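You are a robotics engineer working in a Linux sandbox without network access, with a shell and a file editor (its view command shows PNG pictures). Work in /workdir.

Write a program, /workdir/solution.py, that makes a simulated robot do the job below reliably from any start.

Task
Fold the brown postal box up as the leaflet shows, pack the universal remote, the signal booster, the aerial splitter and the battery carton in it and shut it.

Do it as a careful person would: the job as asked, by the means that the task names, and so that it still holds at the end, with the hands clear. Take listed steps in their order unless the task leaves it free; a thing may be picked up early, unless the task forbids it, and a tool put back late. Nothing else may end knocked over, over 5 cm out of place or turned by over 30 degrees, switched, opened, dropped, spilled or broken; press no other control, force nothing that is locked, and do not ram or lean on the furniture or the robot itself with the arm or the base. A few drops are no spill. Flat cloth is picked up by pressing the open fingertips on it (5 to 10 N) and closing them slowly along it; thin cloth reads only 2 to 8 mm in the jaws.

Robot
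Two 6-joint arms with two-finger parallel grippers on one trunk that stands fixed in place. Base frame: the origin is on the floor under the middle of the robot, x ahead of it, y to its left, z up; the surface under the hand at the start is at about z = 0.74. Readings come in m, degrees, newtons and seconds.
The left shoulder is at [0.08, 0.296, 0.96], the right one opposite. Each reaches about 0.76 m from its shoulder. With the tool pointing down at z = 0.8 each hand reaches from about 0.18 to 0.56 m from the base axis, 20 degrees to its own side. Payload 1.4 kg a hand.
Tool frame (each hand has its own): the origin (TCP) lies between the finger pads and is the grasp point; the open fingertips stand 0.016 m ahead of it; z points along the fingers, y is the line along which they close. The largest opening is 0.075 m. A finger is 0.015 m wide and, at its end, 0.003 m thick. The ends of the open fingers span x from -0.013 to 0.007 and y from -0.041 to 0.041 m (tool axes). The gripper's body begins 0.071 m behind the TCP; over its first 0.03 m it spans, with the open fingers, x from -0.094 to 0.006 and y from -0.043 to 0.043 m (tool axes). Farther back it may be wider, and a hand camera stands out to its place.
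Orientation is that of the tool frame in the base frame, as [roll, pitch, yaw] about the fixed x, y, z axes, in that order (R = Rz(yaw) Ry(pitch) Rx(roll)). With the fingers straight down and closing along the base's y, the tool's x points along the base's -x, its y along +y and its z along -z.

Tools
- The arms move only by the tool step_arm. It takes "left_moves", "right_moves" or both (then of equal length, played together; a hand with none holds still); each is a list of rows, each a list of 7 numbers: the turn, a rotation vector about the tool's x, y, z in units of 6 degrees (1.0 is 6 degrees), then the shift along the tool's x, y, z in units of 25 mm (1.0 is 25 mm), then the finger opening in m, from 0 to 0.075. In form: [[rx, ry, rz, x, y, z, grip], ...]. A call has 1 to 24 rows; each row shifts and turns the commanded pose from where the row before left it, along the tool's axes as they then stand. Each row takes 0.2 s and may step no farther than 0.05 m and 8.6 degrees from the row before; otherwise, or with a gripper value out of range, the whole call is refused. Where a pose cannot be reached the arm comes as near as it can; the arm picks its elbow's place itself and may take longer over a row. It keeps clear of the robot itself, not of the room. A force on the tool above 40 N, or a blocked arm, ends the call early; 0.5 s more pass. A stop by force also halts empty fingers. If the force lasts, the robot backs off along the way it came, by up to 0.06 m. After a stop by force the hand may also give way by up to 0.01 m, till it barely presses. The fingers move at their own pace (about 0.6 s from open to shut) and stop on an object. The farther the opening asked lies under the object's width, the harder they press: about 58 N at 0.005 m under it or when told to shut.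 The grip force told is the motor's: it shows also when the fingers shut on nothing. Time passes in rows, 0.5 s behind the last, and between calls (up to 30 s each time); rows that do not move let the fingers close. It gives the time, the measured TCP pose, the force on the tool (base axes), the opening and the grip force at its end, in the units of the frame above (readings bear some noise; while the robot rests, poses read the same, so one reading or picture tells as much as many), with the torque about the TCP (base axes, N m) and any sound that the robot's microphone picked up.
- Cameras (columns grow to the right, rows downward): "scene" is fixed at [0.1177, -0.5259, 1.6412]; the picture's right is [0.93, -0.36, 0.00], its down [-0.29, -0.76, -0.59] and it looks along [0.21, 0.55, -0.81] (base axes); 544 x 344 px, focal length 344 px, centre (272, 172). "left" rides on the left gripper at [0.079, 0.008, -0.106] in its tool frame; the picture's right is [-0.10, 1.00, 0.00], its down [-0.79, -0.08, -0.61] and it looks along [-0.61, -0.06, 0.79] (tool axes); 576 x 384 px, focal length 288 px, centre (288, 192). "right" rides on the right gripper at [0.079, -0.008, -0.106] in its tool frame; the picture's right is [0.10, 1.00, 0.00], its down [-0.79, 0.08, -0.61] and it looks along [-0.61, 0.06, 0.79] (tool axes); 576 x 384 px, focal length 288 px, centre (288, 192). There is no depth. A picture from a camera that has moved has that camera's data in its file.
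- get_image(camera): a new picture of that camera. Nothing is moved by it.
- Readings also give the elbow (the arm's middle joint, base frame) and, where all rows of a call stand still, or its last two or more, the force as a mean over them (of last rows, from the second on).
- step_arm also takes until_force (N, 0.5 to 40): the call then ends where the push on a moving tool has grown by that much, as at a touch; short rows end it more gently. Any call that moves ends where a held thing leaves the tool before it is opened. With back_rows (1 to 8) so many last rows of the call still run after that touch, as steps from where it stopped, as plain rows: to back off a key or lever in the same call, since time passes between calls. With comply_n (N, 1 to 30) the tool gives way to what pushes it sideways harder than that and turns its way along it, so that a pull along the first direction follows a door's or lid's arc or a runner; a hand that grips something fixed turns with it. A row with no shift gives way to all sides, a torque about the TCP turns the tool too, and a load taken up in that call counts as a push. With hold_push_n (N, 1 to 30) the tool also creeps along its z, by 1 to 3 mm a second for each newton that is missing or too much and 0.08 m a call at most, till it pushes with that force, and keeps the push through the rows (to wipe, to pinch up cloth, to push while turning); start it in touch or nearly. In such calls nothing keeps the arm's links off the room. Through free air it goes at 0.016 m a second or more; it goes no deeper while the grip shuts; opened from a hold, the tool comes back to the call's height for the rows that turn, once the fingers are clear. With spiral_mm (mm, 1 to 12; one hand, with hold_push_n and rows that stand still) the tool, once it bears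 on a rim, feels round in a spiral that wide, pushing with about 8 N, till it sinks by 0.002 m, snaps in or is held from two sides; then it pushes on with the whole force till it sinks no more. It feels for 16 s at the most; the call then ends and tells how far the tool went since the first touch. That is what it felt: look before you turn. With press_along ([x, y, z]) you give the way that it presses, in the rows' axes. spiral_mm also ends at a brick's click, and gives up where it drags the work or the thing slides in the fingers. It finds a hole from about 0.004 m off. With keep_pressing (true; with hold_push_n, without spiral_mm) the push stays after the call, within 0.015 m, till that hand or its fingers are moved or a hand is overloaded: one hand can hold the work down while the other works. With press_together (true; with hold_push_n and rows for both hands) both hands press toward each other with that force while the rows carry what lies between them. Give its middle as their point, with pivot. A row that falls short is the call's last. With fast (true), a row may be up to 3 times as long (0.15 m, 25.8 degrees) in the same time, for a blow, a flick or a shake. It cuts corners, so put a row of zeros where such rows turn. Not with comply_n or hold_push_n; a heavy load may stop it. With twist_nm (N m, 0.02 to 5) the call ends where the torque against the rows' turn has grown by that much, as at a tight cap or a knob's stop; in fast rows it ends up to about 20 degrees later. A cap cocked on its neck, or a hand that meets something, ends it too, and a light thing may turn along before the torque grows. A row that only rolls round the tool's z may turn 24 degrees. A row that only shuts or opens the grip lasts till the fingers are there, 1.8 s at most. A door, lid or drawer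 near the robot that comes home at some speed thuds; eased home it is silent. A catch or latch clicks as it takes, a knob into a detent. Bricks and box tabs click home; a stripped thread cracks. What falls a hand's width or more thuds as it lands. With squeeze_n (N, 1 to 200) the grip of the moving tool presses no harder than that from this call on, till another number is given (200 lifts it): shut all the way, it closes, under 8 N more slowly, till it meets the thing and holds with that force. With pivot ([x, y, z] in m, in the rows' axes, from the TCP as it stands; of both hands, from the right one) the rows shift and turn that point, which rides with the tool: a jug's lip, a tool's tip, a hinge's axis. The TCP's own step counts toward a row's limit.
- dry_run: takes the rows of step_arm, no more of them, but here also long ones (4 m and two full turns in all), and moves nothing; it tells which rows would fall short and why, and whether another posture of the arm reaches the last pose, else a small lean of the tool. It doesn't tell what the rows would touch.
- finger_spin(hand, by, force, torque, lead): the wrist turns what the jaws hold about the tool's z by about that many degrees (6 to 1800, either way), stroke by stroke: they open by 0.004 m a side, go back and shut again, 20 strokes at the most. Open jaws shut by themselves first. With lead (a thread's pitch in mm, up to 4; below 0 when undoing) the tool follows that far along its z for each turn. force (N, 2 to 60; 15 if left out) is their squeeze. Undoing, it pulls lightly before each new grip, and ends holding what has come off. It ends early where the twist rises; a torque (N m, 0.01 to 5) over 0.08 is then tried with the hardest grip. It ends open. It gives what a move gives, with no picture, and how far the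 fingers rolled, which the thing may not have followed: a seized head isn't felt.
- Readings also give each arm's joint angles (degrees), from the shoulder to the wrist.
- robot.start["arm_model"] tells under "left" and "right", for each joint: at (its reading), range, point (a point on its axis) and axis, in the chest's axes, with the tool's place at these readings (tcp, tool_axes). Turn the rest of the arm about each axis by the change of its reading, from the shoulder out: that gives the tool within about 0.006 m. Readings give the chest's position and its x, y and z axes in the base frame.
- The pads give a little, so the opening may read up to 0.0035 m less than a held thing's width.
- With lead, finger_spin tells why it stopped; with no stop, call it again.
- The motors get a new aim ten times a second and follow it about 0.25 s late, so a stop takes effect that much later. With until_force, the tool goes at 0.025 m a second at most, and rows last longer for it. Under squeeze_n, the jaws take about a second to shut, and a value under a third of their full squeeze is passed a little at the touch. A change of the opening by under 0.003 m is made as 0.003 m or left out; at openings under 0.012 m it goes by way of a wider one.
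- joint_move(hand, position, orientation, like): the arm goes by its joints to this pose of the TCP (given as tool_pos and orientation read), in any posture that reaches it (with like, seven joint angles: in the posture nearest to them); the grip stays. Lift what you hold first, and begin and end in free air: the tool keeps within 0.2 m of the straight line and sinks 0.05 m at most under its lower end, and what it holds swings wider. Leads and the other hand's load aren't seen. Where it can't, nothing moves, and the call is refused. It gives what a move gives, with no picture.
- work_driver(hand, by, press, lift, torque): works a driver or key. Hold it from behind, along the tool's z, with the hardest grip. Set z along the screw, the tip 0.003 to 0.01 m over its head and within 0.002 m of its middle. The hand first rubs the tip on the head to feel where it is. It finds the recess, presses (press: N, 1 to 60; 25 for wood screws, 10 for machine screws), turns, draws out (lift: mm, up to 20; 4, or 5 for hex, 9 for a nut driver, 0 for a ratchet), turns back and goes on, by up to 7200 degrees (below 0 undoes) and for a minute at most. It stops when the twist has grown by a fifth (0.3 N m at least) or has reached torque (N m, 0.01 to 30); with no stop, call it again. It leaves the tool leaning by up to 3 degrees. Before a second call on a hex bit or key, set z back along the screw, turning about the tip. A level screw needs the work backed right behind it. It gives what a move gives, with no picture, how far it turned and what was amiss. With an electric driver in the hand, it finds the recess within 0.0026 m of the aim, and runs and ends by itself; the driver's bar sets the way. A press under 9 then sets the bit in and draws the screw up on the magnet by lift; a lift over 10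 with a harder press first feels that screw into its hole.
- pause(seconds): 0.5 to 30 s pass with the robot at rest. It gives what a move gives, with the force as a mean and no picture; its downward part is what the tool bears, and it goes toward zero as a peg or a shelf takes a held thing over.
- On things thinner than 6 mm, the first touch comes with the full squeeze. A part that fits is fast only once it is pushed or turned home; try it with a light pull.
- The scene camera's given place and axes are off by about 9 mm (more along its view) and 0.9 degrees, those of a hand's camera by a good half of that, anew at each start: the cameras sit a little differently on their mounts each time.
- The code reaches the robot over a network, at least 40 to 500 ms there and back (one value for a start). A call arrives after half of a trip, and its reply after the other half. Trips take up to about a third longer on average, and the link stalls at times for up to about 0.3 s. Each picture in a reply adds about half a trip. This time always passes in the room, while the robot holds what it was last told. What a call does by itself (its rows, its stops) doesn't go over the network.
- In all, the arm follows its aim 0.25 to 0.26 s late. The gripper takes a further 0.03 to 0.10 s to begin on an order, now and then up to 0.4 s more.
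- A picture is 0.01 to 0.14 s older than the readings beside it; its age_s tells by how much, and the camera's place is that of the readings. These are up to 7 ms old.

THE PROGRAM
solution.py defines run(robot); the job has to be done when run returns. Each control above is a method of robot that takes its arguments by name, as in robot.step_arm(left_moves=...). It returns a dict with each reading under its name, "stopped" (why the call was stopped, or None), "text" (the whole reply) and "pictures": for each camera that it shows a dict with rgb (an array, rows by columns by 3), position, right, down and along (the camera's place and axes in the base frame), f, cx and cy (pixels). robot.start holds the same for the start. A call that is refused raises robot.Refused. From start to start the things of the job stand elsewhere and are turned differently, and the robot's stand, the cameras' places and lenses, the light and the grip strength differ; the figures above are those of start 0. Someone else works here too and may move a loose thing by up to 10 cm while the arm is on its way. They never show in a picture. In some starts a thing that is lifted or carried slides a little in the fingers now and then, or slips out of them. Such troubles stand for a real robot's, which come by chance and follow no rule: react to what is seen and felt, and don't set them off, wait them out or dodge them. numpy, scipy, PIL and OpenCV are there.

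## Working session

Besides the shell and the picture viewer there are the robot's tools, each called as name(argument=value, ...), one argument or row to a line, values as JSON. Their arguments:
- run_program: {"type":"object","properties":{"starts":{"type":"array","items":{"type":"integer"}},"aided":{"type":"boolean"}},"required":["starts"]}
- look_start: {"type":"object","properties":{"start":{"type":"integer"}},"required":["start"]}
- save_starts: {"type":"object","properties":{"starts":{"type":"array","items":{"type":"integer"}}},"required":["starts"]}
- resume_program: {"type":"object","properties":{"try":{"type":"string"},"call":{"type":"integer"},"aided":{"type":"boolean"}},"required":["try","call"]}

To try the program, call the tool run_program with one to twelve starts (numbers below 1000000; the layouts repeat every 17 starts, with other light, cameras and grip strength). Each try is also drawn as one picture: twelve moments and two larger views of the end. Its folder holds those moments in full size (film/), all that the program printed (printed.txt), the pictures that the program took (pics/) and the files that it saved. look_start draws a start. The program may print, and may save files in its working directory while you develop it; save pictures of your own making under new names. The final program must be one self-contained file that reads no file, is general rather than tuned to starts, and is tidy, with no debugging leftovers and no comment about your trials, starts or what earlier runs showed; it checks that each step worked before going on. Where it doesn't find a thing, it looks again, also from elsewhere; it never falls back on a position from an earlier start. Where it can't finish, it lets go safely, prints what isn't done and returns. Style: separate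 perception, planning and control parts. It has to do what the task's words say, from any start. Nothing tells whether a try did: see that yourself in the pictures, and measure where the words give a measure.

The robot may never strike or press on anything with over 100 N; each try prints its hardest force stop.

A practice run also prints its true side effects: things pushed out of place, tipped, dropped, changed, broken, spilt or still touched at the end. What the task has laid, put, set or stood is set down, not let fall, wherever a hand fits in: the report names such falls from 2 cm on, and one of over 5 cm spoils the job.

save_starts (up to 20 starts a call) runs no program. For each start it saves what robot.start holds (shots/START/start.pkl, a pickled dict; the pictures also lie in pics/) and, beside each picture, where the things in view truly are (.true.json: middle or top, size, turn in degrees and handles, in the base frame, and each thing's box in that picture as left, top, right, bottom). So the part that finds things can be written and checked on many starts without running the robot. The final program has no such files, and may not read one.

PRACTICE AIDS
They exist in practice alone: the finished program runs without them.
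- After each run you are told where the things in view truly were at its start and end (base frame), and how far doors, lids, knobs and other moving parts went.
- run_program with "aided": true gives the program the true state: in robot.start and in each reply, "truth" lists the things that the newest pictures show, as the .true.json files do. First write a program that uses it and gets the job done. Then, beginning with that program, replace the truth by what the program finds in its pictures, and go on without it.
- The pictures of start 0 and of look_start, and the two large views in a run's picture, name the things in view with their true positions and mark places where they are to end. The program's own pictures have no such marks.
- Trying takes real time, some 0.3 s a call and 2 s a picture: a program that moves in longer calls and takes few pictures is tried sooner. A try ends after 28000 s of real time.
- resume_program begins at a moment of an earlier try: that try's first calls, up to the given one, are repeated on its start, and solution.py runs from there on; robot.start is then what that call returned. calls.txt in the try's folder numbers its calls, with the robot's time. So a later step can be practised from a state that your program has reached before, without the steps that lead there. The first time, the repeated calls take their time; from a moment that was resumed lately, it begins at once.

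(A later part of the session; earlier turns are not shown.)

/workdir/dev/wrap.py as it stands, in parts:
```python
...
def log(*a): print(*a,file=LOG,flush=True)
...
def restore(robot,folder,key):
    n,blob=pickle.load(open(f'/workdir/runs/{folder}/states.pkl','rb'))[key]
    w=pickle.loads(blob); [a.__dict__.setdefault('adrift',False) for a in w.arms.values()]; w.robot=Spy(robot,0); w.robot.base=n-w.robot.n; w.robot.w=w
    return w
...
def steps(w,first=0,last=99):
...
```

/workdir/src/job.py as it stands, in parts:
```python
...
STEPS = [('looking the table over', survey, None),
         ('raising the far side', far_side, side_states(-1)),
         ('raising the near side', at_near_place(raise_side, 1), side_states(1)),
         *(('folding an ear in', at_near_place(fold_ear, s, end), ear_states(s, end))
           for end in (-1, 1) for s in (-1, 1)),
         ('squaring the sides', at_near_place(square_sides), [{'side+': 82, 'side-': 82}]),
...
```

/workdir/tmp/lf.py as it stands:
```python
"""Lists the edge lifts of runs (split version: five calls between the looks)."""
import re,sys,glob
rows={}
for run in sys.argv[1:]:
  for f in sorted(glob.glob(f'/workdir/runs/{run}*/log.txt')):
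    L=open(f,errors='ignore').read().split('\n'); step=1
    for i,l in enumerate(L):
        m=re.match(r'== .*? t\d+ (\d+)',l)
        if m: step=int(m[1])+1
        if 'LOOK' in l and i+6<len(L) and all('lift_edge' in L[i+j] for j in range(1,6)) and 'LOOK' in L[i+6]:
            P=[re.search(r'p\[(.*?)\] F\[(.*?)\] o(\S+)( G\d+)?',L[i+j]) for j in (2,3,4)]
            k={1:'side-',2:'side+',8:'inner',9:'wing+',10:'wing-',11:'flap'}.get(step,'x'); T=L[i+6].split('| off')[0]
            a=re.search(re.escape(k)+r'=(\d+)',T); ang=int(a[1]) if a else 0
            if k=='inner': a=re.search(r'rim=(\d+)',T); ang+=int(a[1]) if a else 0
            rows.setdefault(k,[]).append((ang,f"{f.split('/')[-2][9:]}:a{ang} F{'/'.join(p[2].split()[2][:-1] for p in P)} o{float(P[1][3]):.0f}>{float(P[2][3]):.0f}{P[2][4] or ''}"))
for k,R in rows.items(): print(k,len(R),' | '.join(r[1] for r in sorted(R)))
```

```bash
cd /workdir && tmp/lg $(ls runs | tail -1) lift_edge | tail -n +8
```

```text
 [272] t444 raise_back 4 r p[ 397.5 -331.5 22.4] F[-1. 0. 1.] o0.0 
 TRUE raise_back 0 flap=21
 [275] LOOK r sup 150 ag 2 shift [0.4 0.2 1.3] dbox [0.7 0.6] boxerr [ 1.2 -0.2] 0.8 | true flap=21 
 [276] t445 raise_back 1 r p[ 398.2 -321.3 14.9] F[-2. -1. 2.] o0.0 
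 TRUE raise_back 0 flap=21
 [279] t446 raise_back 2 r p[ 396.3 -296.6 13.8] F[ 4. -2. -1.] o0.0 
 TRUE raise_back 1 flap=21
 [282] t448 raise_back 2 r p[ 399.7 -288.2 43.5] F[ 3. -5. -2.] o0.0 
 TRUE raise_back 2 flap=33 lid=4
 [285] t449 raise_back 4 r p[ 401. -260.8 107.2] F[ 0. -2. -1.] o0.0 
 TRUE raise_back 3 flap=31 lid=12
 [288] t451 raise_back 4 r p[ 400.2 -214.3 160.1] F[ 1. -2. -2.] o0.0 
 TRUE raise_back 4 flap=25 lid=14
 [291] t453 raise_back 4 r p[ 397.1 -152.3 194.6] F[ 3. -2. -0.] o0.0 
 TRUE raise_back 5 flap=23 lid=14
 [294] t454 raise_back 3 r p[ 395.4 -113.1 175.9] F[-0. -0. 2.] o0.0 
 TRUE raise_back 6 flap=23 lid=52 back=33
 [296] t456 raise_back 3 r p[ 393.1 -104.7 126.8] F[ 1. -1. 2.] o0.0 
 TRUE raise_back 7 lid=52 flap=22 back=35
 [298] t457 raise_back 3 r p[394.5 -95. 85.3] F[-1. -2. 2.] o0.0 
 TRUE raise_back 8 lid=51 back=41 flap=22
 [300] t458 raise_back 2 r p[393.8 -86.7 65.1] F[-1. -5. 2.] o0.0 
 TRUE raise_back 9 back=52 lid=45
 [302] t459 raise_back 1 r p[392.8 -72.8 61.6] F[-4. -6. 5.] o0.0 
 TRUE raise_back 10 back=72 lid=32
 [304] t460 raise_back 1 r p[392.8 -60.1 65.1] F[ 0. -3. 0.] o0.0 
 TRUE raise_back 11 back=88 lid=32
 [306] t463 raise_back 9 r p[392.8 -53.9 65.8] F[ -0. -12. 4.] o0.0 
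 TRUE raise_back 12 back=91 lid=32
 [308] t464 raise_back 2 r p[393.8 -70.7 61. ] F[-2. -2. 8.] o0.0 
 TRUE raise_back 0 back=74 lid=32
 [310] t465 raise_back 2 r p[ 398.4 -114.2 57.3] F[ 3. -0. -2.] o0.0 
 TRUE raise_back 1 lid=28 back=40
 [312] t468 raise_back 8 r p[ 403.2 -256.9 159.3] F[-0. 1. -1.] o0.0 
 TRUE raise_back 2 flap=22 lid=28
 [315] t469 raise_back/ease 5 l p[400.8 119.7 67.7] F[ 2. 1. -3.] o0.0 
 [316] t470 raise_back 2 l p[401.9 119.9 126.8] F[ 0. 0. -2.] o0.0 
 TRUE raise_back 0 flap=22 lid=28
 [321] t476 raise_back/look_over 9 l p[297.4 -5.6 224.6] F[-3. 5. -2.] o75.2 
 [322] LOOK l sup 268 ag 0 shift [-0.1 0.3 -0.1] dbox [-5. -0.8] boxerr [-2.8 -1. ] -0.5 | true flap=22 lid=28 back=40 
== [324] t480 9 raising the back wall: box(396,31,-90) flap=22 lid=28 back=40
 [325] t484 lay_lid 13 l p[388. -43.8 112.3] F[-4. 2. 0.] o75.2 
 [326] LOOK l sup 61 ag 0 shift [0.9 0. 1.2] dbox [ 2.5 -0.2] boxerr [-0.3 -1.2] -0.2 | true lid=28 back=40 flap=22 
 [327] t485 lay_lid 5 l p[385.5 -44.2 53.1] F[-1. 0. 1.] o75.2 
 TRUE lay_lid 0 back=40 lid=28
 [329] t487 lay_lid 2 l p[386.1 -44.7 41.6] F[-2. 1. 1.] o75.2 
 TRUE lay_lid 1 back=40 lid=28
 [331] t488 lay_lid 2 l p[385.4 -44.2 39.4] F[1. 1. 9.] o74.4 
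 TRUE lay_lid 2 back=40 lid=28
 [333] t489 lay_lid 1 l p[384.8 -48. 36.5] F[-1. 2. 10.] o74.4 
 TRUE lay_lid 0 back=40 lid=28
 [335] t490 lay_lid 1 l p[384.4 -51.9 34.2] F[-3. 2. 11.] o74.8 
 TRUE lay_lid 1 back=40 lid=28
 [337] t490 lay_lid 1 l p[384. -54.8 31.6] F[-2. 2. 12.] o74.8 
 TRUE lay_lid 2 back=33 lid=27
 [339] t491 lay_lid 1 l p[384.5 -57.7 28.4] F[-3. 2. 11.] o74.8 
 TRUE lay_lid 3 back=24 lid=27
 [341] t492 lay_lid 1 l p[384.2 -60.4 25.3] F[-2. 3. 13.] o75.2 
 TRUE lay_lid 4 back=14 lid=26
 [343] t493 lay_lid 1 l p[384.2 -63. 21.6] F[-4. 5. 9.] o75.2 
 TRUE lay_lid 5 back=4 lid=25
 [345] t495 lay_lid 3 l p[384.2 -66.7 20.6] F[-2. 7. 14.] o74.4 
 TRUE lay_lid 6 back=3 lid=24
 [347] t496 lay_lid 4 r p[ 387.8 -214.5 185.7] F[-5. 1. -0.] o0.0 
 [348] t498 lay_lid/__enter__ 3 r p[ 384.6 -214.5 92.4] F[-1. -0. 2.] o0.0 
 [349] t499 __enter__/press 3 r p[ 384.1 -215.4 27.6] F[-1. 1. 2.] o0.0 
 [350] t500 __enter__/press 4 r p[ 386.6 -215.6 17.7] F[-2. -1. 10.] o0.0 
 [351] t506 lay_lid 24 l p[384.1 -66.8 20.6] F[ 0. 5. 16.] o74.4 
 TRUE lay_lid 0 back=3 flap=22
 [353] t507 __exit__/ease 2 r p[ 388.4 -213.7 25.4] F[ 2. -0. -2.] o0.0 
 [354] t508 lay_lid/__exit__ 4 r p[ 390.8 -226.5 113.2] F[ 0. 1. -2.] o0.0 
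 [355] t509 lay_lid 1 l p[384.4 -63.4 22.5] F[ 4. -4. 2.] o75.2 
 TRUE lay_lid 0 flap=22 lid=6
 [357] t510 lay_lid 1 l p[383.9 -62.7 33.6] F[ 1. -1. -2.] o75.2 
 TRUE lay_lid 1 back=4 flap=22 lid=6
 [359] t512 lay_lid 5 l p[386.1 -59.7 126.6] F[ 4. -4. -1.] o75.2 
 TRUE lay_lid 2 flap=22 lid=6 back=4
 [363] t518 lay_lid/look_over 8 r p[ 295.5 -107.6 217.6] F[-1. -1. -2.] o74.8 
 [364] LOOK r sup 297 ag 1 shift [ 0.1 0.1 -0.4] dbox [-2.5 1.6] boxerr [-2.8 -1.7] 0.1 | true lid=6 back=4 flap=22 
== [366] t522 10 laying the lid down: box(396,29,-91) flap=22 lid=6 back=4
```

```bash
cd /workdir
cat > solution.py <<'E'
import sys; sys.path.insert(0,'/workdir/dev')
from wrap import *
def run(robot):
    job.ATTEMPTS=2
    steps(restore(robot,'124_start232',11),11)
E
```

```text
(no output)
```

resume_program(
  try="124_start232",
  call=366,
  aided=true,
)

```text
start 232: the program ran to its end; ended at 860 s after 219 calls; force stops 0; side effects: none; picture: runs/125_start232/film.png
truly, at the start (base frame, m): brown postal box middle [0.387, -0.045, 0.741], turned 169.0 degrees; universal remote middle [0.417, 0.315, 0.749], turned 64.0 degrees; brown postal box inside top [0.387, -0.047, 0.743], turned 169.0 degrees; aerial splitter middle [0.513, -0.398, 0.748], turned 40.0 degrees; battery carton middle [0.239, 0.331, 0.748], turned 75.0 degrees; brown postal box right front ear middle [0.284, 0.084, 0.741], turned to -0.0 degrees (shut 90.0, open 0.0); brown postal box wall top middle [0.412, 0.086, 0.741], turned to -0.0 degrees (shut 90.0, open 0.0); brown postal box front wall middle [0.407, 0.059, 0.741], turned to -0.0 degrees (shut 90.0, open 0.0); brown postal box inner wall middle [0.418, 0.113, 0.741], turned to -0.0 degrees (shut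 90.0, open 0.0); brown postal box lid middle [0.348, -0.249, 0.741], turned to 0.0 degrees (shut 90.0, open 0.0); brown postal box back wall middle [0.367, -0.15, 0.741], turned to -0.0 degrees (shut 90.0, open 0.0); brown postal box right side middle [0.263, -0.022, 0.741], turned to 0.0 degrees (shut 90.0, open 0.0); brown postal box right lid wing middle [0.234, -0.23, 0.741], turned to 0.0 degrees (shut 90.0, open 0.0); brown postal box right back ear middle [0.244, -0.126, 0.741], turned to 0.0 degrees (shut 90.0, open 0.0); brown postal box lid flap middle [0.33, -0.344, 0.741], turned to 0.0 degrees (shut 90.0, open 0.0); brown postal box left lid wing middle [0.462, -0.274, 0.741], turned to 0.0 degrees (shut 90.0, open 0.0)
truly, at the end (base frame, m): brown postal box middle [0.429, 0.297, 0.741], turned 156.0 degrees; universal remote middle [0.439, 0.311, 0.752], turned 66.0 degrees; brown postal box inside top [0.428, 0.296, 0.743], turned 156.0 degrees; signal booster middle [0.451, 0.251, 0.754], turned -113.0 degrees; aerial splitter middle [0.514, -0.396, 0.748], turned 41.0 degrees; battery carton middle [0.394, 0.278, 0.751], turned -23.0 degrees; brown postal box right side middle [0.336, 0.338, 0.766], turned to 89.6 degrees (shut 90.0, open 0.0); brown postal box right back ear middle [0.329, 0.255, 0.766], turned to 88.2 degrees (shut 90.0, open 0.0); brown postal box wall top middle [0.46, 0.369, 0.79], turned to 91.8 degrees (shut 90.0, open 0.0); brown postal box inner wall middle [0.459, 0.366, 0.766], turned to 87.4 degrees (shut 90.0, open 0.0); brown postal box front wall middle [0.462, 0.372, 0.766], turned to 89.4 degrees (shut 90.0, open 0.0); brown postal box right lid wing middle [0.259, 0.15, 0.782], turned to 92.5 degrees (shut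 90.0, open 0.0); brown postal box back wall middle [0.386, 0.2, 0.743], turned to 3.6 degrees (shut 90.0, open 0.0); brown postal box left back ear middle [0.465, 0.195, 0.766], turned to 87.0 degrees (shut 90.0, open 0.0); brown postal box left side middle [0.522, 0.256, 0.766], turned to 89.5 degrees (shut 90.0, open 0.0); brown postal box lid middle [0.346, 0.11, 0.763], turned to 10.6 degrees (shut 90.0, open 0.0)
truly, parts that move: brown postal box right front ear turns from 90 (shut) to 0 (open) degrees: -0 at the start, -0 to 89.6 on the way, 89.6 at the end; brown postal box wall top turns from 90 (shut) to 0 (open) degrees: -0 at the start, -0 to 92 on the way, 91.8 at the end; brown postal box front wall turns from 90 (shut) to 0 (open) degrees: -0 at the start, -0 to 90.5 on the way, 89.4 at the end; brown postal box inner wall turns from 90 (shut) to 0 (open) degrees: -0 at the start, -0 to 87.4 on the way, 87.4 at the end; brown postal box lid turns from 90 (shut) to 0 (open) degrees: 0 at the start, 0 to 52.5 on the way, 10.6 at the end; brown postal box back wall turns from 90 (shut) to 0 (open) degrees: -0 at the start, -0 to 90.7 on the way, 3.6 at the end; brown postal box right side turns from 90 (shut) to 0 (open) degrees: 0 at the start, 0 to 89.7 on the way, 89.6 at the end; brown postal box right lid wing turns from 90 (shut) to 0 (open) degrees: 0 at the start, 0 to 165.3 on the way, 92.5 at the end
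FAILED 17 ['[538] packing the aerial splitter: the box is not where, or not as, it was last seen', '[575] packing the aerial splitter: the right arm cannot reach [0.3 0.3 0.8]']
```

```bash
cd /workdir && R=$(ls runs | tail -1); grep -E "LOOK|==|TROUBLE|stopped" runs/$R/log.txt | sed -E 's/ ?(bear|fear|side)[+-]=[0-9]+//g; s/ (rim|inner|front)=[0-9]+//g; s/  +/ /g; s/.(back ear.|rim|front ear.|inner).: [0-9]+,? ?//g' | cut -c1-200; python tmp/lf.py $R
```

```text
 [370] LOOK r sup 90 ag 0 shift [ 0.9 -1.3 0. ] dbox [ 1.2 -2.2] boxerr [-1.6 -2.8] -0.6 | true lid=5 flap=22 back=4 | off {}
 [372] LOOK r sup 83 ag 0 shift [ 0.9 -0.8 -0.8] dbox [ 0.8 -1.1] boxerr [-0.7 -3.9] -0.4 | true lid=2 flap=22 back=4 | off {}
 [378] LOOK r sup 96 ag 1 shift [ 0.3 0.5 -0.4] dbox [-0.3 0.8] boxerr [-1. -3.1] -0.8 | true wing+=17 lid=5 flap=22 back=4 | off {}
 [384] LOOK r sup 120 ag 0 shift [ 0.5 -0.3 -0.2] dbox [ 0.6 -0.1] boxerr [-0.4 -3.2] -0.6 | true back=4 wing+=17 lid=2 flap=22 | off {}
 [391] LOOK r sup 151 ag 1 shift [0.4 0.3 0.9] dbox [0.1 0.1] boxerr [-0.3 -3.1] -0.5 | true back=4 lid=2 wing+=93 flap=22 | off {}
== [393] t566 11 folding the lid's near wing: box(393,32,-90) back=4 flap=22 lid=5 wing+=93
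 [397] LOOK r sup 78 ag 2 shift [0.1 0.7 0. ] dbox [0.1 1.5] boxerr [-0.2 -1.6] -0.4 | true lid=6 flap=22 back=4 | off {}
 [399] LOOK r sup 80 ag 2 shift [0.1 0.4 0.6] dbox [0. 1.2] boxerr [-0.2 -0.5] -0.2 | true lid=5 flap=22 back=4 | off {}
 [405] LOOK r sup 66 ag 1 shift [ 0.5 -0.6 0.1] dbox [ 1.3 -1.1] boxerr [ 1.1 -1.5] -0.0 | true wing-=18 lid=5 flap=22 back=4 wing+=93 | off {}
 [411] LOOK r sup 76 ag 0 shift [-0.3 -0.1 -0.4] dbox [-0.4 0.9] boxerr [1.7 0.4] -0.2 | true back=4 wing-=18 lid=2 wing+=93 flap=22 | off {'back': -2, }
 [418] LOOK r sup 127 ag 0 shift [-0.1 -0.8 -0.2] dbox [-0.1 -1. ] boxerr [ 1.6 -0.5] -0.0 | true back=4 lid=2 wing+=93 wing-=98 flap=22 | off {'back': -2, }
== [420] t608 12 folding the lid's far wing: box(392,30,-91) back=4 flap=22 lid=6 wing+=93 wing-=98
 [422] LOOK r sup 131 ag 2 shift [-1.2 1.2 -0.7] dbox [-1.4 0.2] boxerr [ 0.2 -0.3] -0.2 | true flap=22 lid=6 wing+=93 back=4 wing-=98 | off {}
 [430] LOOK r sup 115 ag 0 shift [ 0.5 -0.5 0.8] dbox [0.2 0.2] boxerr [ 0.5 -1.1] -0.1 | true flap=22 back=4 lid=2 wing+=93 wing-=98 | off {'back': -2, }
 [436] LOOK r sup 102 ag 7 shift [-0.2 0.3 0.2] dbox [-0.4 0.1] boxerr [ 0.1 -1. ] -0.2 | true back=4 wing+=93 flap=66 wing-=98 | off {'back': -2, }
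== [438] t637 13 folding the lid's flap: box(394,30,-91) back=4 flap=66 lid=6 wing+=93 wing-=98
 [451] LOOK l sup 108 ag 0 shift [ 0.4 -0.2 1.5] dbox [ 0.1 -1.3] boxerr [ 0.2 -2.2] 0.5 | true back=4 flap=66 wing+=93 | off {}
== [457] t666 14 packing the universal remote: box(394,31,-90) back=4 flap=66 lid=6 wing+=93 wing-=98 mote[ -4.5 -31.1 12. ]/0
 [485] LOOK l sup 159 ag 0 shift [0.3 0.1 0.7] dbox [0.4 0.1] boxerr [ 0.6 -2.2] 0.3 | true back=4 lid=6 wing+=93 | off {}
== [491] t715 15 packing the battery carton: box(393,31,-91) back=4 flap=66 lid=6 wing+=93 wing-=98 mote[ -4.5 -31.1 12. ]/0 rton[18.5 27.3 11. ]/-1
 [521] LOOK r sup 113 ag 0 shift [-0.1 0.3 0.4] dbox [-0.9 0.5] boxerr [-0.4 -1.7] -0.1 | true back=4 wing-=98 lid=6 | off {}
== [527] t772 16 packing the signal booster: box(394,31,-91) back=4 flap=66 lid=6 wing+=93 wing-=98 mote[ -4.5 -31.1 12. ]/0 rton[21.5 27.4 11. ]/0 ster[-36.5 29.4 14. ]/1
 [538] LOOK r sup 4 ag 198 shift [0. 0. 0.] dbox [0. 0.] boxerr [-83.3 250. ] 22.9 | true flap=82 lid=13 wing-=98 wing+=92 back=2 | off {'flap': 65, 'lid': 6, }
TROUBLE packing the aerial splitter: the box is not where, or not as, it was last seen [('put_in_box', 161), ('look', 55)]
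 [550] LOOK r sup 3 ag 285 shift [0. 0. 0.] dbox [0. 0.] boxerr [-83.3 250. ] 22.9 | true flap=67 wing+=92 wing-=98 back=4 lid=11 | off {}
 [560] LOOK r sup 249 ag 0 shift [ 0.2 -0.7 -0.2] dbox [-1.1 14.1] boxerr [-4.5 -3.9] -0.3 | true flap=67 lid=11 wing+=92 wing-=98 back=4 | off {}
 [564] LOOK l sup 314 ag 0 shift [ 0.8 -0.3 2.4] dbox [3.5 0.9] boxerr [-1. -3.1] -0.0 | true back=4 wing+=92 | off {}
TROUBLE packing the aerial splitter: the right arm cannot reach [0.3 0.3 0.8] [('put_in_box', 160), ('carry', 94), ('move', 153), ('track', 69)]
== [585] t860 17 packing the aerial splitter: box(422,295,-114) back=4 flap=67 lid=11 wing+=92 wing-=98 mote[ -3.4 -16.9 12. ]/-0 rton[24.2 31.6 11. ]/1 ster[-38.8 33.1 14. ]/1
side- 1 232:a90 F31/24/19 o63>57 G7
x 1 232:a0 F29/28/22 o67>59 G7
```

```bash
cd /workdir
cat src/handling.py; tmp/lg 125_start232 | grep -E "^ \[5(2[6-9]|3[0-8])\]"
```

```text
from surveying import *

# ======================================================================================================================
# Steps: moving and packing the things
# ======================================================================================================================

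CARRY = 0.068
TRIES = 8


def nearest_arm(w, place):
    return w.arms['left' if place[1, 3] > 0 else 'right']


def sight(w, arm, name):
    """A sighting of a thing from where the hand is, turned the way round in which it was last known, or None."""
    seen = find_thing(w.shoot(arm), name, arm.hidden, TABLE + CARD * MM * on_card(w, w.places[name]))
    if seen is not None and seen.place[:, 0] @ w.places[name][:, 0] < 0:
        seen.place = seen.place @ pose(vec(), rot(EZ, 180))
    return seen


def locate(w, name):
    """Looks at a thing from close by, searching for it if it is not where it was."""
    for height, turn in ((0.13, 0), (0.17, 25), (0.13, -25), (0.2, 0)):
        if name not in w.places:
            search(w, [name])
        arm = nearest_arm(w, w.places[name])
        stand_by(w, w.other(arm))
        w.rise(arm)
        reach(w, arm, Aim(viewpoint(arm, w.places[name], height, turn), OPEN), rest=3)
        seen = sight(w, arm, name)
        if seen is None:
            del w.places[name]
            continue
        w.places[name] = seen.place
        if seen.overlap > (0.8 if seen.quality > 10 else 0.6) and seen.share > 0.6:
            return
    if name not in w.places:
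        raise Trouble(f'cannot see the {name} from close by')


def let_go(w, arm, opening):
    """Opens the jaws under the gentle squeeze, and only then lifts that limit."""
    w.carrying, held = None, arm.opening
    for wider in (0.005, 0.009, 0.014):
        w.play({arm: [(arm.commanded, max(opening, held + wider))] * 4})
        if arm.opening > min(held + 0.002, OPEN - 0.002):
            break
    w.play({arm: [(arm.commanded, arm.grip)]}, squeeze_n=200)


def take_hold(w, name, grasp, place, height):
    """Lowers the hand around the thing from that height and shuts it. Returns whether the thing is held."""
    arm, thing = grasp.arm, THINGS[name]
    w.move({arm: [Aim(grasp.at(place, height), grasp.opening), Aim(grasp.at(place))]}, step=0.01, rest=2)
    w.move({arm: Aim(grasp.at(place), 0)}, rest=3, squeeze_n=thing.squeeze)
    if not -0.006 < arm.opening - thing.size[1] < 0.004:
        let_go(w, arm, grasp.opening)
        return False
    w.carrying, w.grasp, w.places[name] = name, grasp, place
    return True


def pick_up(w, name, grasp):
    """Returns whether the thing was where it had been seen and is now held."""
    arm, place = grasp.arm, w.places[name]
    stand_by(w, w.other(arm))
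    reach(w, arm, Aim(grasp.at(place, 0.09), OPEN))
    w.move({arm: Aim(grasp.at(place, 0.045))}, rest=3)
    seen = sight(w, arm, name)
    if seen is None:
        return False
    if gap(seen.place, place)[0] > 0.015 or gap(seen.place, place)[1] > 12:
        w.places[name] = seen.place
        return False
    if seen.share > 0.7 and seen.overlap > 0.85:
        place = seen.place
    if not take_hold(w, name, grasp, place, 0.03):
        return False
    w.move({arm: Aim(grasp.at(place, 0.015))}, step=0.01)
    grasp.askew = 0
    return True


def holds(w):
    return w.grasp.arm.opening > THINGS[w.carrying].size[1] - 0.007


def carry(w, arm, goal, height):
    """Carries the held thing at a height to above a tool pose, straight in and out where that is far off."""
    start = arm.pose()
    way = [start, drawn_in(arm, start), drawn_in(arm, goal), goal] if gap(start, goal)[0] > 0.15 else [start, goal]
    w.move({arm: [Aim(shifted(T, vec(z=goal[2, 3] + height - T[2, 3]))) for T in way]}, step=0.035, rest=2)
    if not holds(w):
        raise Trouble(f'the {w.carrying} slipped out of the fingers')


def set_down(w, goal):
    """Carries the held thing to a place on the table and leaves it there."""
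    name, grasp, arm = w.carrying, w.grasp, w.grasp.arm
    carry(w, arm, grasp.at(goal), 0.035 if w.folds == FLAT else CARRY)
    w.move({arm: Aim(grasp.at(goal, -0.001))}, step=0.01, rest=2)
    let_go(w, arm, THINGS[name].size[1] + 0.016)
    w.places[name] = goal
    w.move({arm: Aim(grasp.at(goal, CARRY))})


def fetch(w, name):
    """Draws a thing that no grasp fits to a better place with a shut finger."""
    arm = nearest_arm(w, w.places[name])
    plan = plan_fetch(w, arm, name)
    if plan is None:
        raise Trouble(f'the {name} is out of reach')
    T, shift, push = plan
    way, length = unit(shift), np.linalg.norm(shift) + 0.025
    reach(w, arm, Aim(shifted(T, vec(z=0.06)), 0))
    w.move({arm: [Aim(T), Aim(T, force=-push * EZ)]}, step=0.008, rest=2)
    drag = push * (0.4 * way - EZ)
    w.move({arm: [Aim(shifted(T, d * way), force=drag) for d in np.linspace(0.01, length, 12)]}, rest=1)
    w.move({arm: [Aim(shifted(T, vec(z=z) + (length - back) * way))
                  for back, z in ((0, 0), (0.005, 0.02), (0.005, 0.1))]})
    w.places[name] = shifted(w.places[name], shift)


def set_aside(w, name, zone):
    """Moves a thing to a free place outside the zone, from which it can be packed."""
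    for _ in range(TRIES):
        locate(w, name)
        grasp = plan_grasp(w, name)
        if grasp is None:
            fetch(w, name)
            continue
        goal = parking_place(w, name, grasp, zone)
        if goal is None:
            raise Trouble(f'there is no room to put the {name} aside')
        if pick_up(w, name, grasp):
            set_down(w, goal)
            return
    raise Trouble(f'cannot take hold of the {name}')


def put_in_box(w, name, grasp):
    arm, thing = grasp.arm, THINGS[name]

    def at(aside, height, grip=None):
        return Aim(grasp.at(slot(w, name, grasp.turn, aside), height), grip)

    def lay_down(*way):
        w.move({arm: [*way, at(-thing.nudge / 2, 0.002), at(0, -0.001)]}, step=0.01, rest=2)
        let_go(w, arm, thing.size[1] + 0.005)
        w.places[name] = slot(w, name, grasp.turn)
        w.move({arm: [at(0, 0.03), at(0, 0.06)]}, step=0.012)
        w.move({arm: at(0, 0.1, OPEN)}, rest=2)
        seen = sight(w, arm, name)
        if seen is None or not in_box(w, name, seen.place):
            raise Trouble(f'the {name} is not seen to lie in the box')
        w.places[name] = seen.place

    carry(w, arm, at(thing.nudge, 0).T, CARRY)
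    w.look(arm)
    lay_down(at(thing.nudge, CARRY), at(thing.nudge, 0.004))
    grasp.opening = thing.size[1] + 0.01
    if under_wing(w, name) and take_hold(w, name, grasp, w.places[name], CARRY):
        lay_down(at(-thing.nudge, 0.002))
    w.packed.append(name)


def pack(w, name):
    for _ in range(TRIES):
        locate(w, name)
        grasp = plan_grasp(w, name, packing_tilts(w, name))
        leaves_room = len(w.packed) == len(THINGS) - 1 or gap(w.places[name], slot(w, name, 0))[0] < 0.012
        if in_box(w, name, w.places[name]) and (grasp is None or leaves_room):
            w.packed.append(name)
            return
        if grasp is None and plan_grasp(w, name) is None:
            fetch(w, name)
        elif grasp is None:
            set_aside(w, name, work_zone(w.box))
        elif pick_up(w, name, grasp):
            put_in_box(w, name, grasp)
            return
    raise Trouble(f'cannot take hold of the {name}')
 [526] t772 put_in_box/lay_down 4 r p[435.9 13.2 120.4] F[ 3. 1. -1.] o74.4 
 [527] SIGHT r signal booster q62.4 ov0.92 sh1.00 moved [ 1.7 -0.7] err [8.5 1.2]
 [528] t773 locate/rise 1 r p[432.4 11.7 116.2] F[4. 3. 0.] o74.4 
 [529] t777 locate/reach 15 r p[ 484.7 -391.4 131.8] F[-5. 2. -0.] o74.4 
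 [530] SIGHT r aerial splitter q24.4 ov0.93 sh1.00 moved [-0.7 -4. ] err [-3.2 -2.4]
 [531] t779 pick_up/reach 5 r p[ 508.8 -395.4 111.4] F[-4. 1. -1.] o74.4 
 [532] t780 pack/pick_up 5 r p[ 512.2 -396.1 67.7] F[-1. 0. 2.] o74.4 
 [533] SIGHT r aerial splitter q19.9 ov0.83 sh1.00 moved [-1. -1.7] err [-4.2 -4.1]
 [534] t783 pick_up/take_hold 8 r p[ 511.6 -395.8 22.3] F[-1. -1. 1.] o74.4 
 [535] t785 pick_up/take_hold 4 r p[ 512. -397.2 21.7] F[-0. 0. 3.] o47.2 G24 
 [536] t786 pack/pick_up 2 r p[ 512. -397.1 31. ] F[-0. -1. -3.] o47.2 G24 
 [537] t791 put_in_box/carry 20 r p[324.3 17. 91. ] F[-3. -4. 1.] o47.2 G24 
 [538] LOOK r sup 4 ag 198 shift [0. 0. 0.] dbox [0. 0.] boxerr [-83.3 250. ] 22.9 | true flap=82 lid=13 wing-=98 wing+=92 back=2 
```

```bash
cd /workdir && sed -n 110,274p src/planning.py
```

```text
def obstacles(w, but=None):
    things = [thing_solid(name, place) for name, place in w.places.items() if name != but]
    return things + card_solids(w.box, w.folds) + leaflet_solids(w.leaflet) + TRUNK


def in_the_way(w, zone):
    """The things that the zone comes near to, and nearer than the card is now."""
    points = {name: thing_solid(name, place).points() for name, place in w.places.items() if name not in w.packed}
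    card = card_solids(w.box, w.folds)
    return [name for name, own in points.items() if clearance(zone, own) < np.clip(clearance(card, own), 0.004, 0.016)]


def work_places(w):
    """Two places for the box: one where the far side is within reach, and one for all the rest."""
    s = -np.sign(w.box[1, 1])

    def cost(frame, overhang, best):
        corners = np.vstack([solid.points(0.04) for solid in work_zone(frame)])
        return (200 * max(0, w.edge + overhang - frame[0, 3]) + 20 * np.linalg.norm(frame[:2, 3] * [1, s] - best)
                + 400 * max(0, 0.015 - clearance(leaflet_solids(w.leaflet), corners))
                + len(in_the_way(w, work_zone(frame))))

    far = [box_frame(x, s * y, -90 * s) for y in (0.05, 0.07, 0.09, 0.11) for x in np.arange(0.32, 0.332 + y / 2, 0.01)]
    near = [box_frame(x, s * y, -90 * s) for y in (0, 0.015, 0.03, 0.045) for x in np.arange(0.385, 0.42, 0.01)]
    return (min(far, key=lambda frame: cost(frame, 0.05, (0.34, 0.06))),
            min(near, key=lambda frame: cost(frame, 0.1, (0.395, 0.025))))


# ---- Grasps ----------------------------------------------------------------------------------------------------------

TILTS = (15, 10, 20, 5, 25, 0, 30, 35, -10, -20, -28)


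class Grasp:
    """A way to take a thing: the arm, which way round, how far askew and tilted, and how wide the jaws stand."""

    def __init__(self, arm, turn, askew, tilt, opening):
        self.arm, self.turn, self.askew, self.tilt, self.opening = arm, turn, askew, tilt, opening

    def at(self, place, back=0.0):
        x = place[:3, :3] @ rot(EZ, self.turn + self.askew)[:, 0]
        R = tool(x, -x, self.tilt)
        return pose(place[:3, 3] + vec(z=0.004 + back) - R @ TIP, R)


def slot(w, name, turn, aside=0.0):
    """The thing's place in the box, turned so that the tool's x points toward the robot there."""
    x, y = THINGS[name].slot
    return pose(apply(w.box, vec(x + aside, y, CARD) * MM), rot(EZ, heading(w.box[:, 0]) - turn))


def on_card(w, place):
    return clearance(card_solids(w.box, w.folds), place[:3, 3]) < 0.004


def in_box(w, name, place):
    """Whether the thing lies between the walls."""
    corners = apply(inv(w.box) @ place, THINGS[name].seen)[:, :2] / MM
    return bool(((corners > (-100, -75)) & (corners < (100, 83))).all())


def under_wing(w, name):
    """Whether a packed thing reaches to where a wing of the lid comes down."""
    return abs(apply(inv(w.box), w.places[name][:3, 3])[0]) + THINGS[name].size[0] / 2 > 94.5 * MM


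def packing_tilts(w, name):
    """The tilts at which the hand fits between the walls and stays clear of the robot."""
    place = slot(w, name, 0, THINGS[name].nudge)
    return [tilt for tilt in TILTS
            if 5 <= tilt <= 25 and clearance(TRUNK, hand_points(Grasp(None, 0, 0, tilt, 0).at(place), 0)) > 0.006]


def plan_grasp(w, name, tilts=TILTS):
    """The least awkward grasp that is within reach and clear of all else, or None."""
    solids, best = obstacles(w, name), (np.inf, None)
    place, width = w.places[name], THINGS[name].size[1]
    room = 0.001 if on_card(w, place) else 0.006
    options = product(w.arms.values(), (0, 180), (0, -10, 10, -20, 20), tilts, (OPEN, width + 0.014))
    for arm, turn, askew, tilt, opening in options:
        cost = abs(askew) + abs(tilt - 15) / 3 + 10 * (opening < OPEN) + 30 * abs(place[1, 3] - shoulder(arm.name)[1])
        if cost >= best[0] or askew and opening < OPEN:
            continue
        grasp = Grasp(arm, turn, askew, tilt, opening)
        margin = min(joint_margin(arm.name, grasp.at(place, back)) for back in (0, 0.07))
        if margin > 6 and all(clearance(solids, hand_points(grasp.at(place, up), opening)) > room for up in (0, 0.02)):
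            best = min(best, (cost + max(0, 20 - margin), grasp), key=lambda option: option[0])
    return best[1]


def parking_place(w, name, grasp, zone):
    """The nearest free place on the table from which the same hand can pack the thing, or None."""
    s, here = SIDE[grasp.arm.name], w.places[name][:2, 3]
    others = [thing_solid(other, place) for other, place in w.places.items() if other != name]
    spots = product(np.arange(0.31, 0.55, 0.02), s * np.arange(0.24, 0.63, 0.02))
    for x, y in sorted(spots, key=lambda spot: np.linalg.norm(spot - here)):
        place = lying(x, y, 180 - grasp.turn)
        points = thing_solid(name, place).points(0.02)
        poses = [Grasp(None, grasp.turn, 0, tilt, 0).at(place) for tilt in (15, grasp.tilt)]
        cells = np.round((points[:, :2] - MAP_ORIGIN) / CELL).astype(int)
        if (w.table[cells[:, 0], cells[:, 1]].all() and clearance(zone, points) > 0.032
                and clearance(others + leaflet_solids(w.leaflet), points) > 0.045
                and all(joint_margin(grasp.arm.name, T) > 12 for T in poses)
                and all(clearance(TRUNK, hand_points(T, 0)) > 0.006 for T in poses)):
            return place
    return None


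def drawn_in(arm, T, radius=0.40):
    """The pose, moved toward the shoulder if it is farther out than where the hand can sweep clear of the leaflet."""
    out = (T[:3, 3] - shoulder(arm.name)) * [1, 1, 0]
    return shifted(T, -unit(out) * max(0, np.linalg.norm(out) - radius))


def viewpoint(arm, place, height, turn):
    """A pose from which the hand's camera has a good view of a place; close to the trunk it looks sideways."""
    out = (place[:3, 3] - shoulder(arm.name)) * [1, 1, 0]
    distance = np.linalg.norm(out)
    facing = np.copysign(max(abs(heading(out)), np.interp(place[0, 3], [0.23, 0.29], [70, 0])), out[1])
    x, y, _ = place[:3, 3] - rot(EZ, facing)[:, 0] * max(0.03, distance - 0.48)
    T = gaze(max(x, 0.28), y, TABLE + height, facing, np.interp(distance, [0.2, 0.5, 0.75], [0, 12, 38]))
    return T @ pose(vec(), rot(EZ, turn))


def helpful_shifts(w, arm, name):
    """The ways in which a thing can slide to where it is easier to reach and has more room, the best first."""
    place, home = w.places[name], shoulder(arm.name) * [1, 1, 0]
    raised = [solid for solid in obstacles(w, name) if solid.points(1)[:, 2].max() > place[2, 3] + 0.002]
    points, spot = thing_solid(name, place).points(), place[:3, 3] * [1, 1, 0]

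    def cost(shift):
        x, y, _ = spot + shift
        excess = (np.linalg.norm(spot + shift - home) - 0.48, 0.3 - x, abs(y) - 0.55,
                  0.04 - clearance(raised, points + shift))
        return np.maximum(excess, 0) @ [1, 1, 1, 3] + 0.1 * np.linalg.norm(shift)

    def free(shift):
        return all(clearance(raised, points + share * shift) > least for share in (0.3, 0.5, 0.75, 1))

    least = np.clip(clearance(raised, points) - 0.001, 0, 0.008)
    shifts = [rot(EZ, angle) @ unit(home - spot) * length
              for angle in range(0, 360, 30) for length in (0.035, 0.07, 0.11)]
    return sorted((shift for shift in shifts if cost(shift) < cost(vec()) and free(shift)), key=cost)


def plan_fetch(w, arm, name):
    """A shut finger's pose behind or on a thing, the shift that it gives it and its downward push; or None."""
    place, size, solids = w.places[name], THINGS[name].size, obstacles(w, name)
    out = unit((place[:3, 3] - shoulder(arm.name)) * [1, 1, 0])
    across = SIDE[arm.name] * np.cross(EZ, out)
    for shift in helpful_shifts(w, arm, name)[:8]:
        way = unit(shift)
        rear = (size[:2] / 2 / np.maximum(np.abs(way @ place[:3, :2]), 1e-6)).min()
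        for beyond in np.arange(0.022, -rear - 0.012, -0.005):
            height, push = (np.interp(beyond, [0.004, 0.022], ends) for ends in ([size[2], 0.006], [7, 2]))
            for tilt, x in product((20, 25, 10, 30, 0, 35, 40, 45, 50, 55, -15, -25), (across, -across, -out)):
                R = tool(x, out, tilt)
                T = pose(place[:3, 3] - way * (rear + beyond) + vec(z=height) - R @ TIP, R)
                end = shifted(T, shift + 0.025 * way)
                if (all(joint_margin(arm.name, P) > 2 for P in (T, shifted(T, vec(z=0.055)), end))
                        and all(clearance(solids, hand_points(P, 0)) > 0.0055 for P in (T, blend(T, end, 0.5), end))):
                    return T, shift, push
    return None
```

```bash
cd /workdir && ls && cat solution.py && wc -l src/*.py
```

```text
backup
build.py
dev
pics
runs
shots
solution.py
src
start0
tmp
import sys; sys.path.insert(0,'/workdir/dev')
from wrap import *
def run(robot):
    job.ATTEMPTS=2
    steps(restore(robot,'124_start232',11),11)
   229 src/control.py
   652 src/folding.py
    96 src/geometry.py
   184 src/handling.py
    96 src/job.py
   146 src/models.py
   467 src/perception.py
   274 src/planning.py
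   146 src/surveying.py
  2290 total
```

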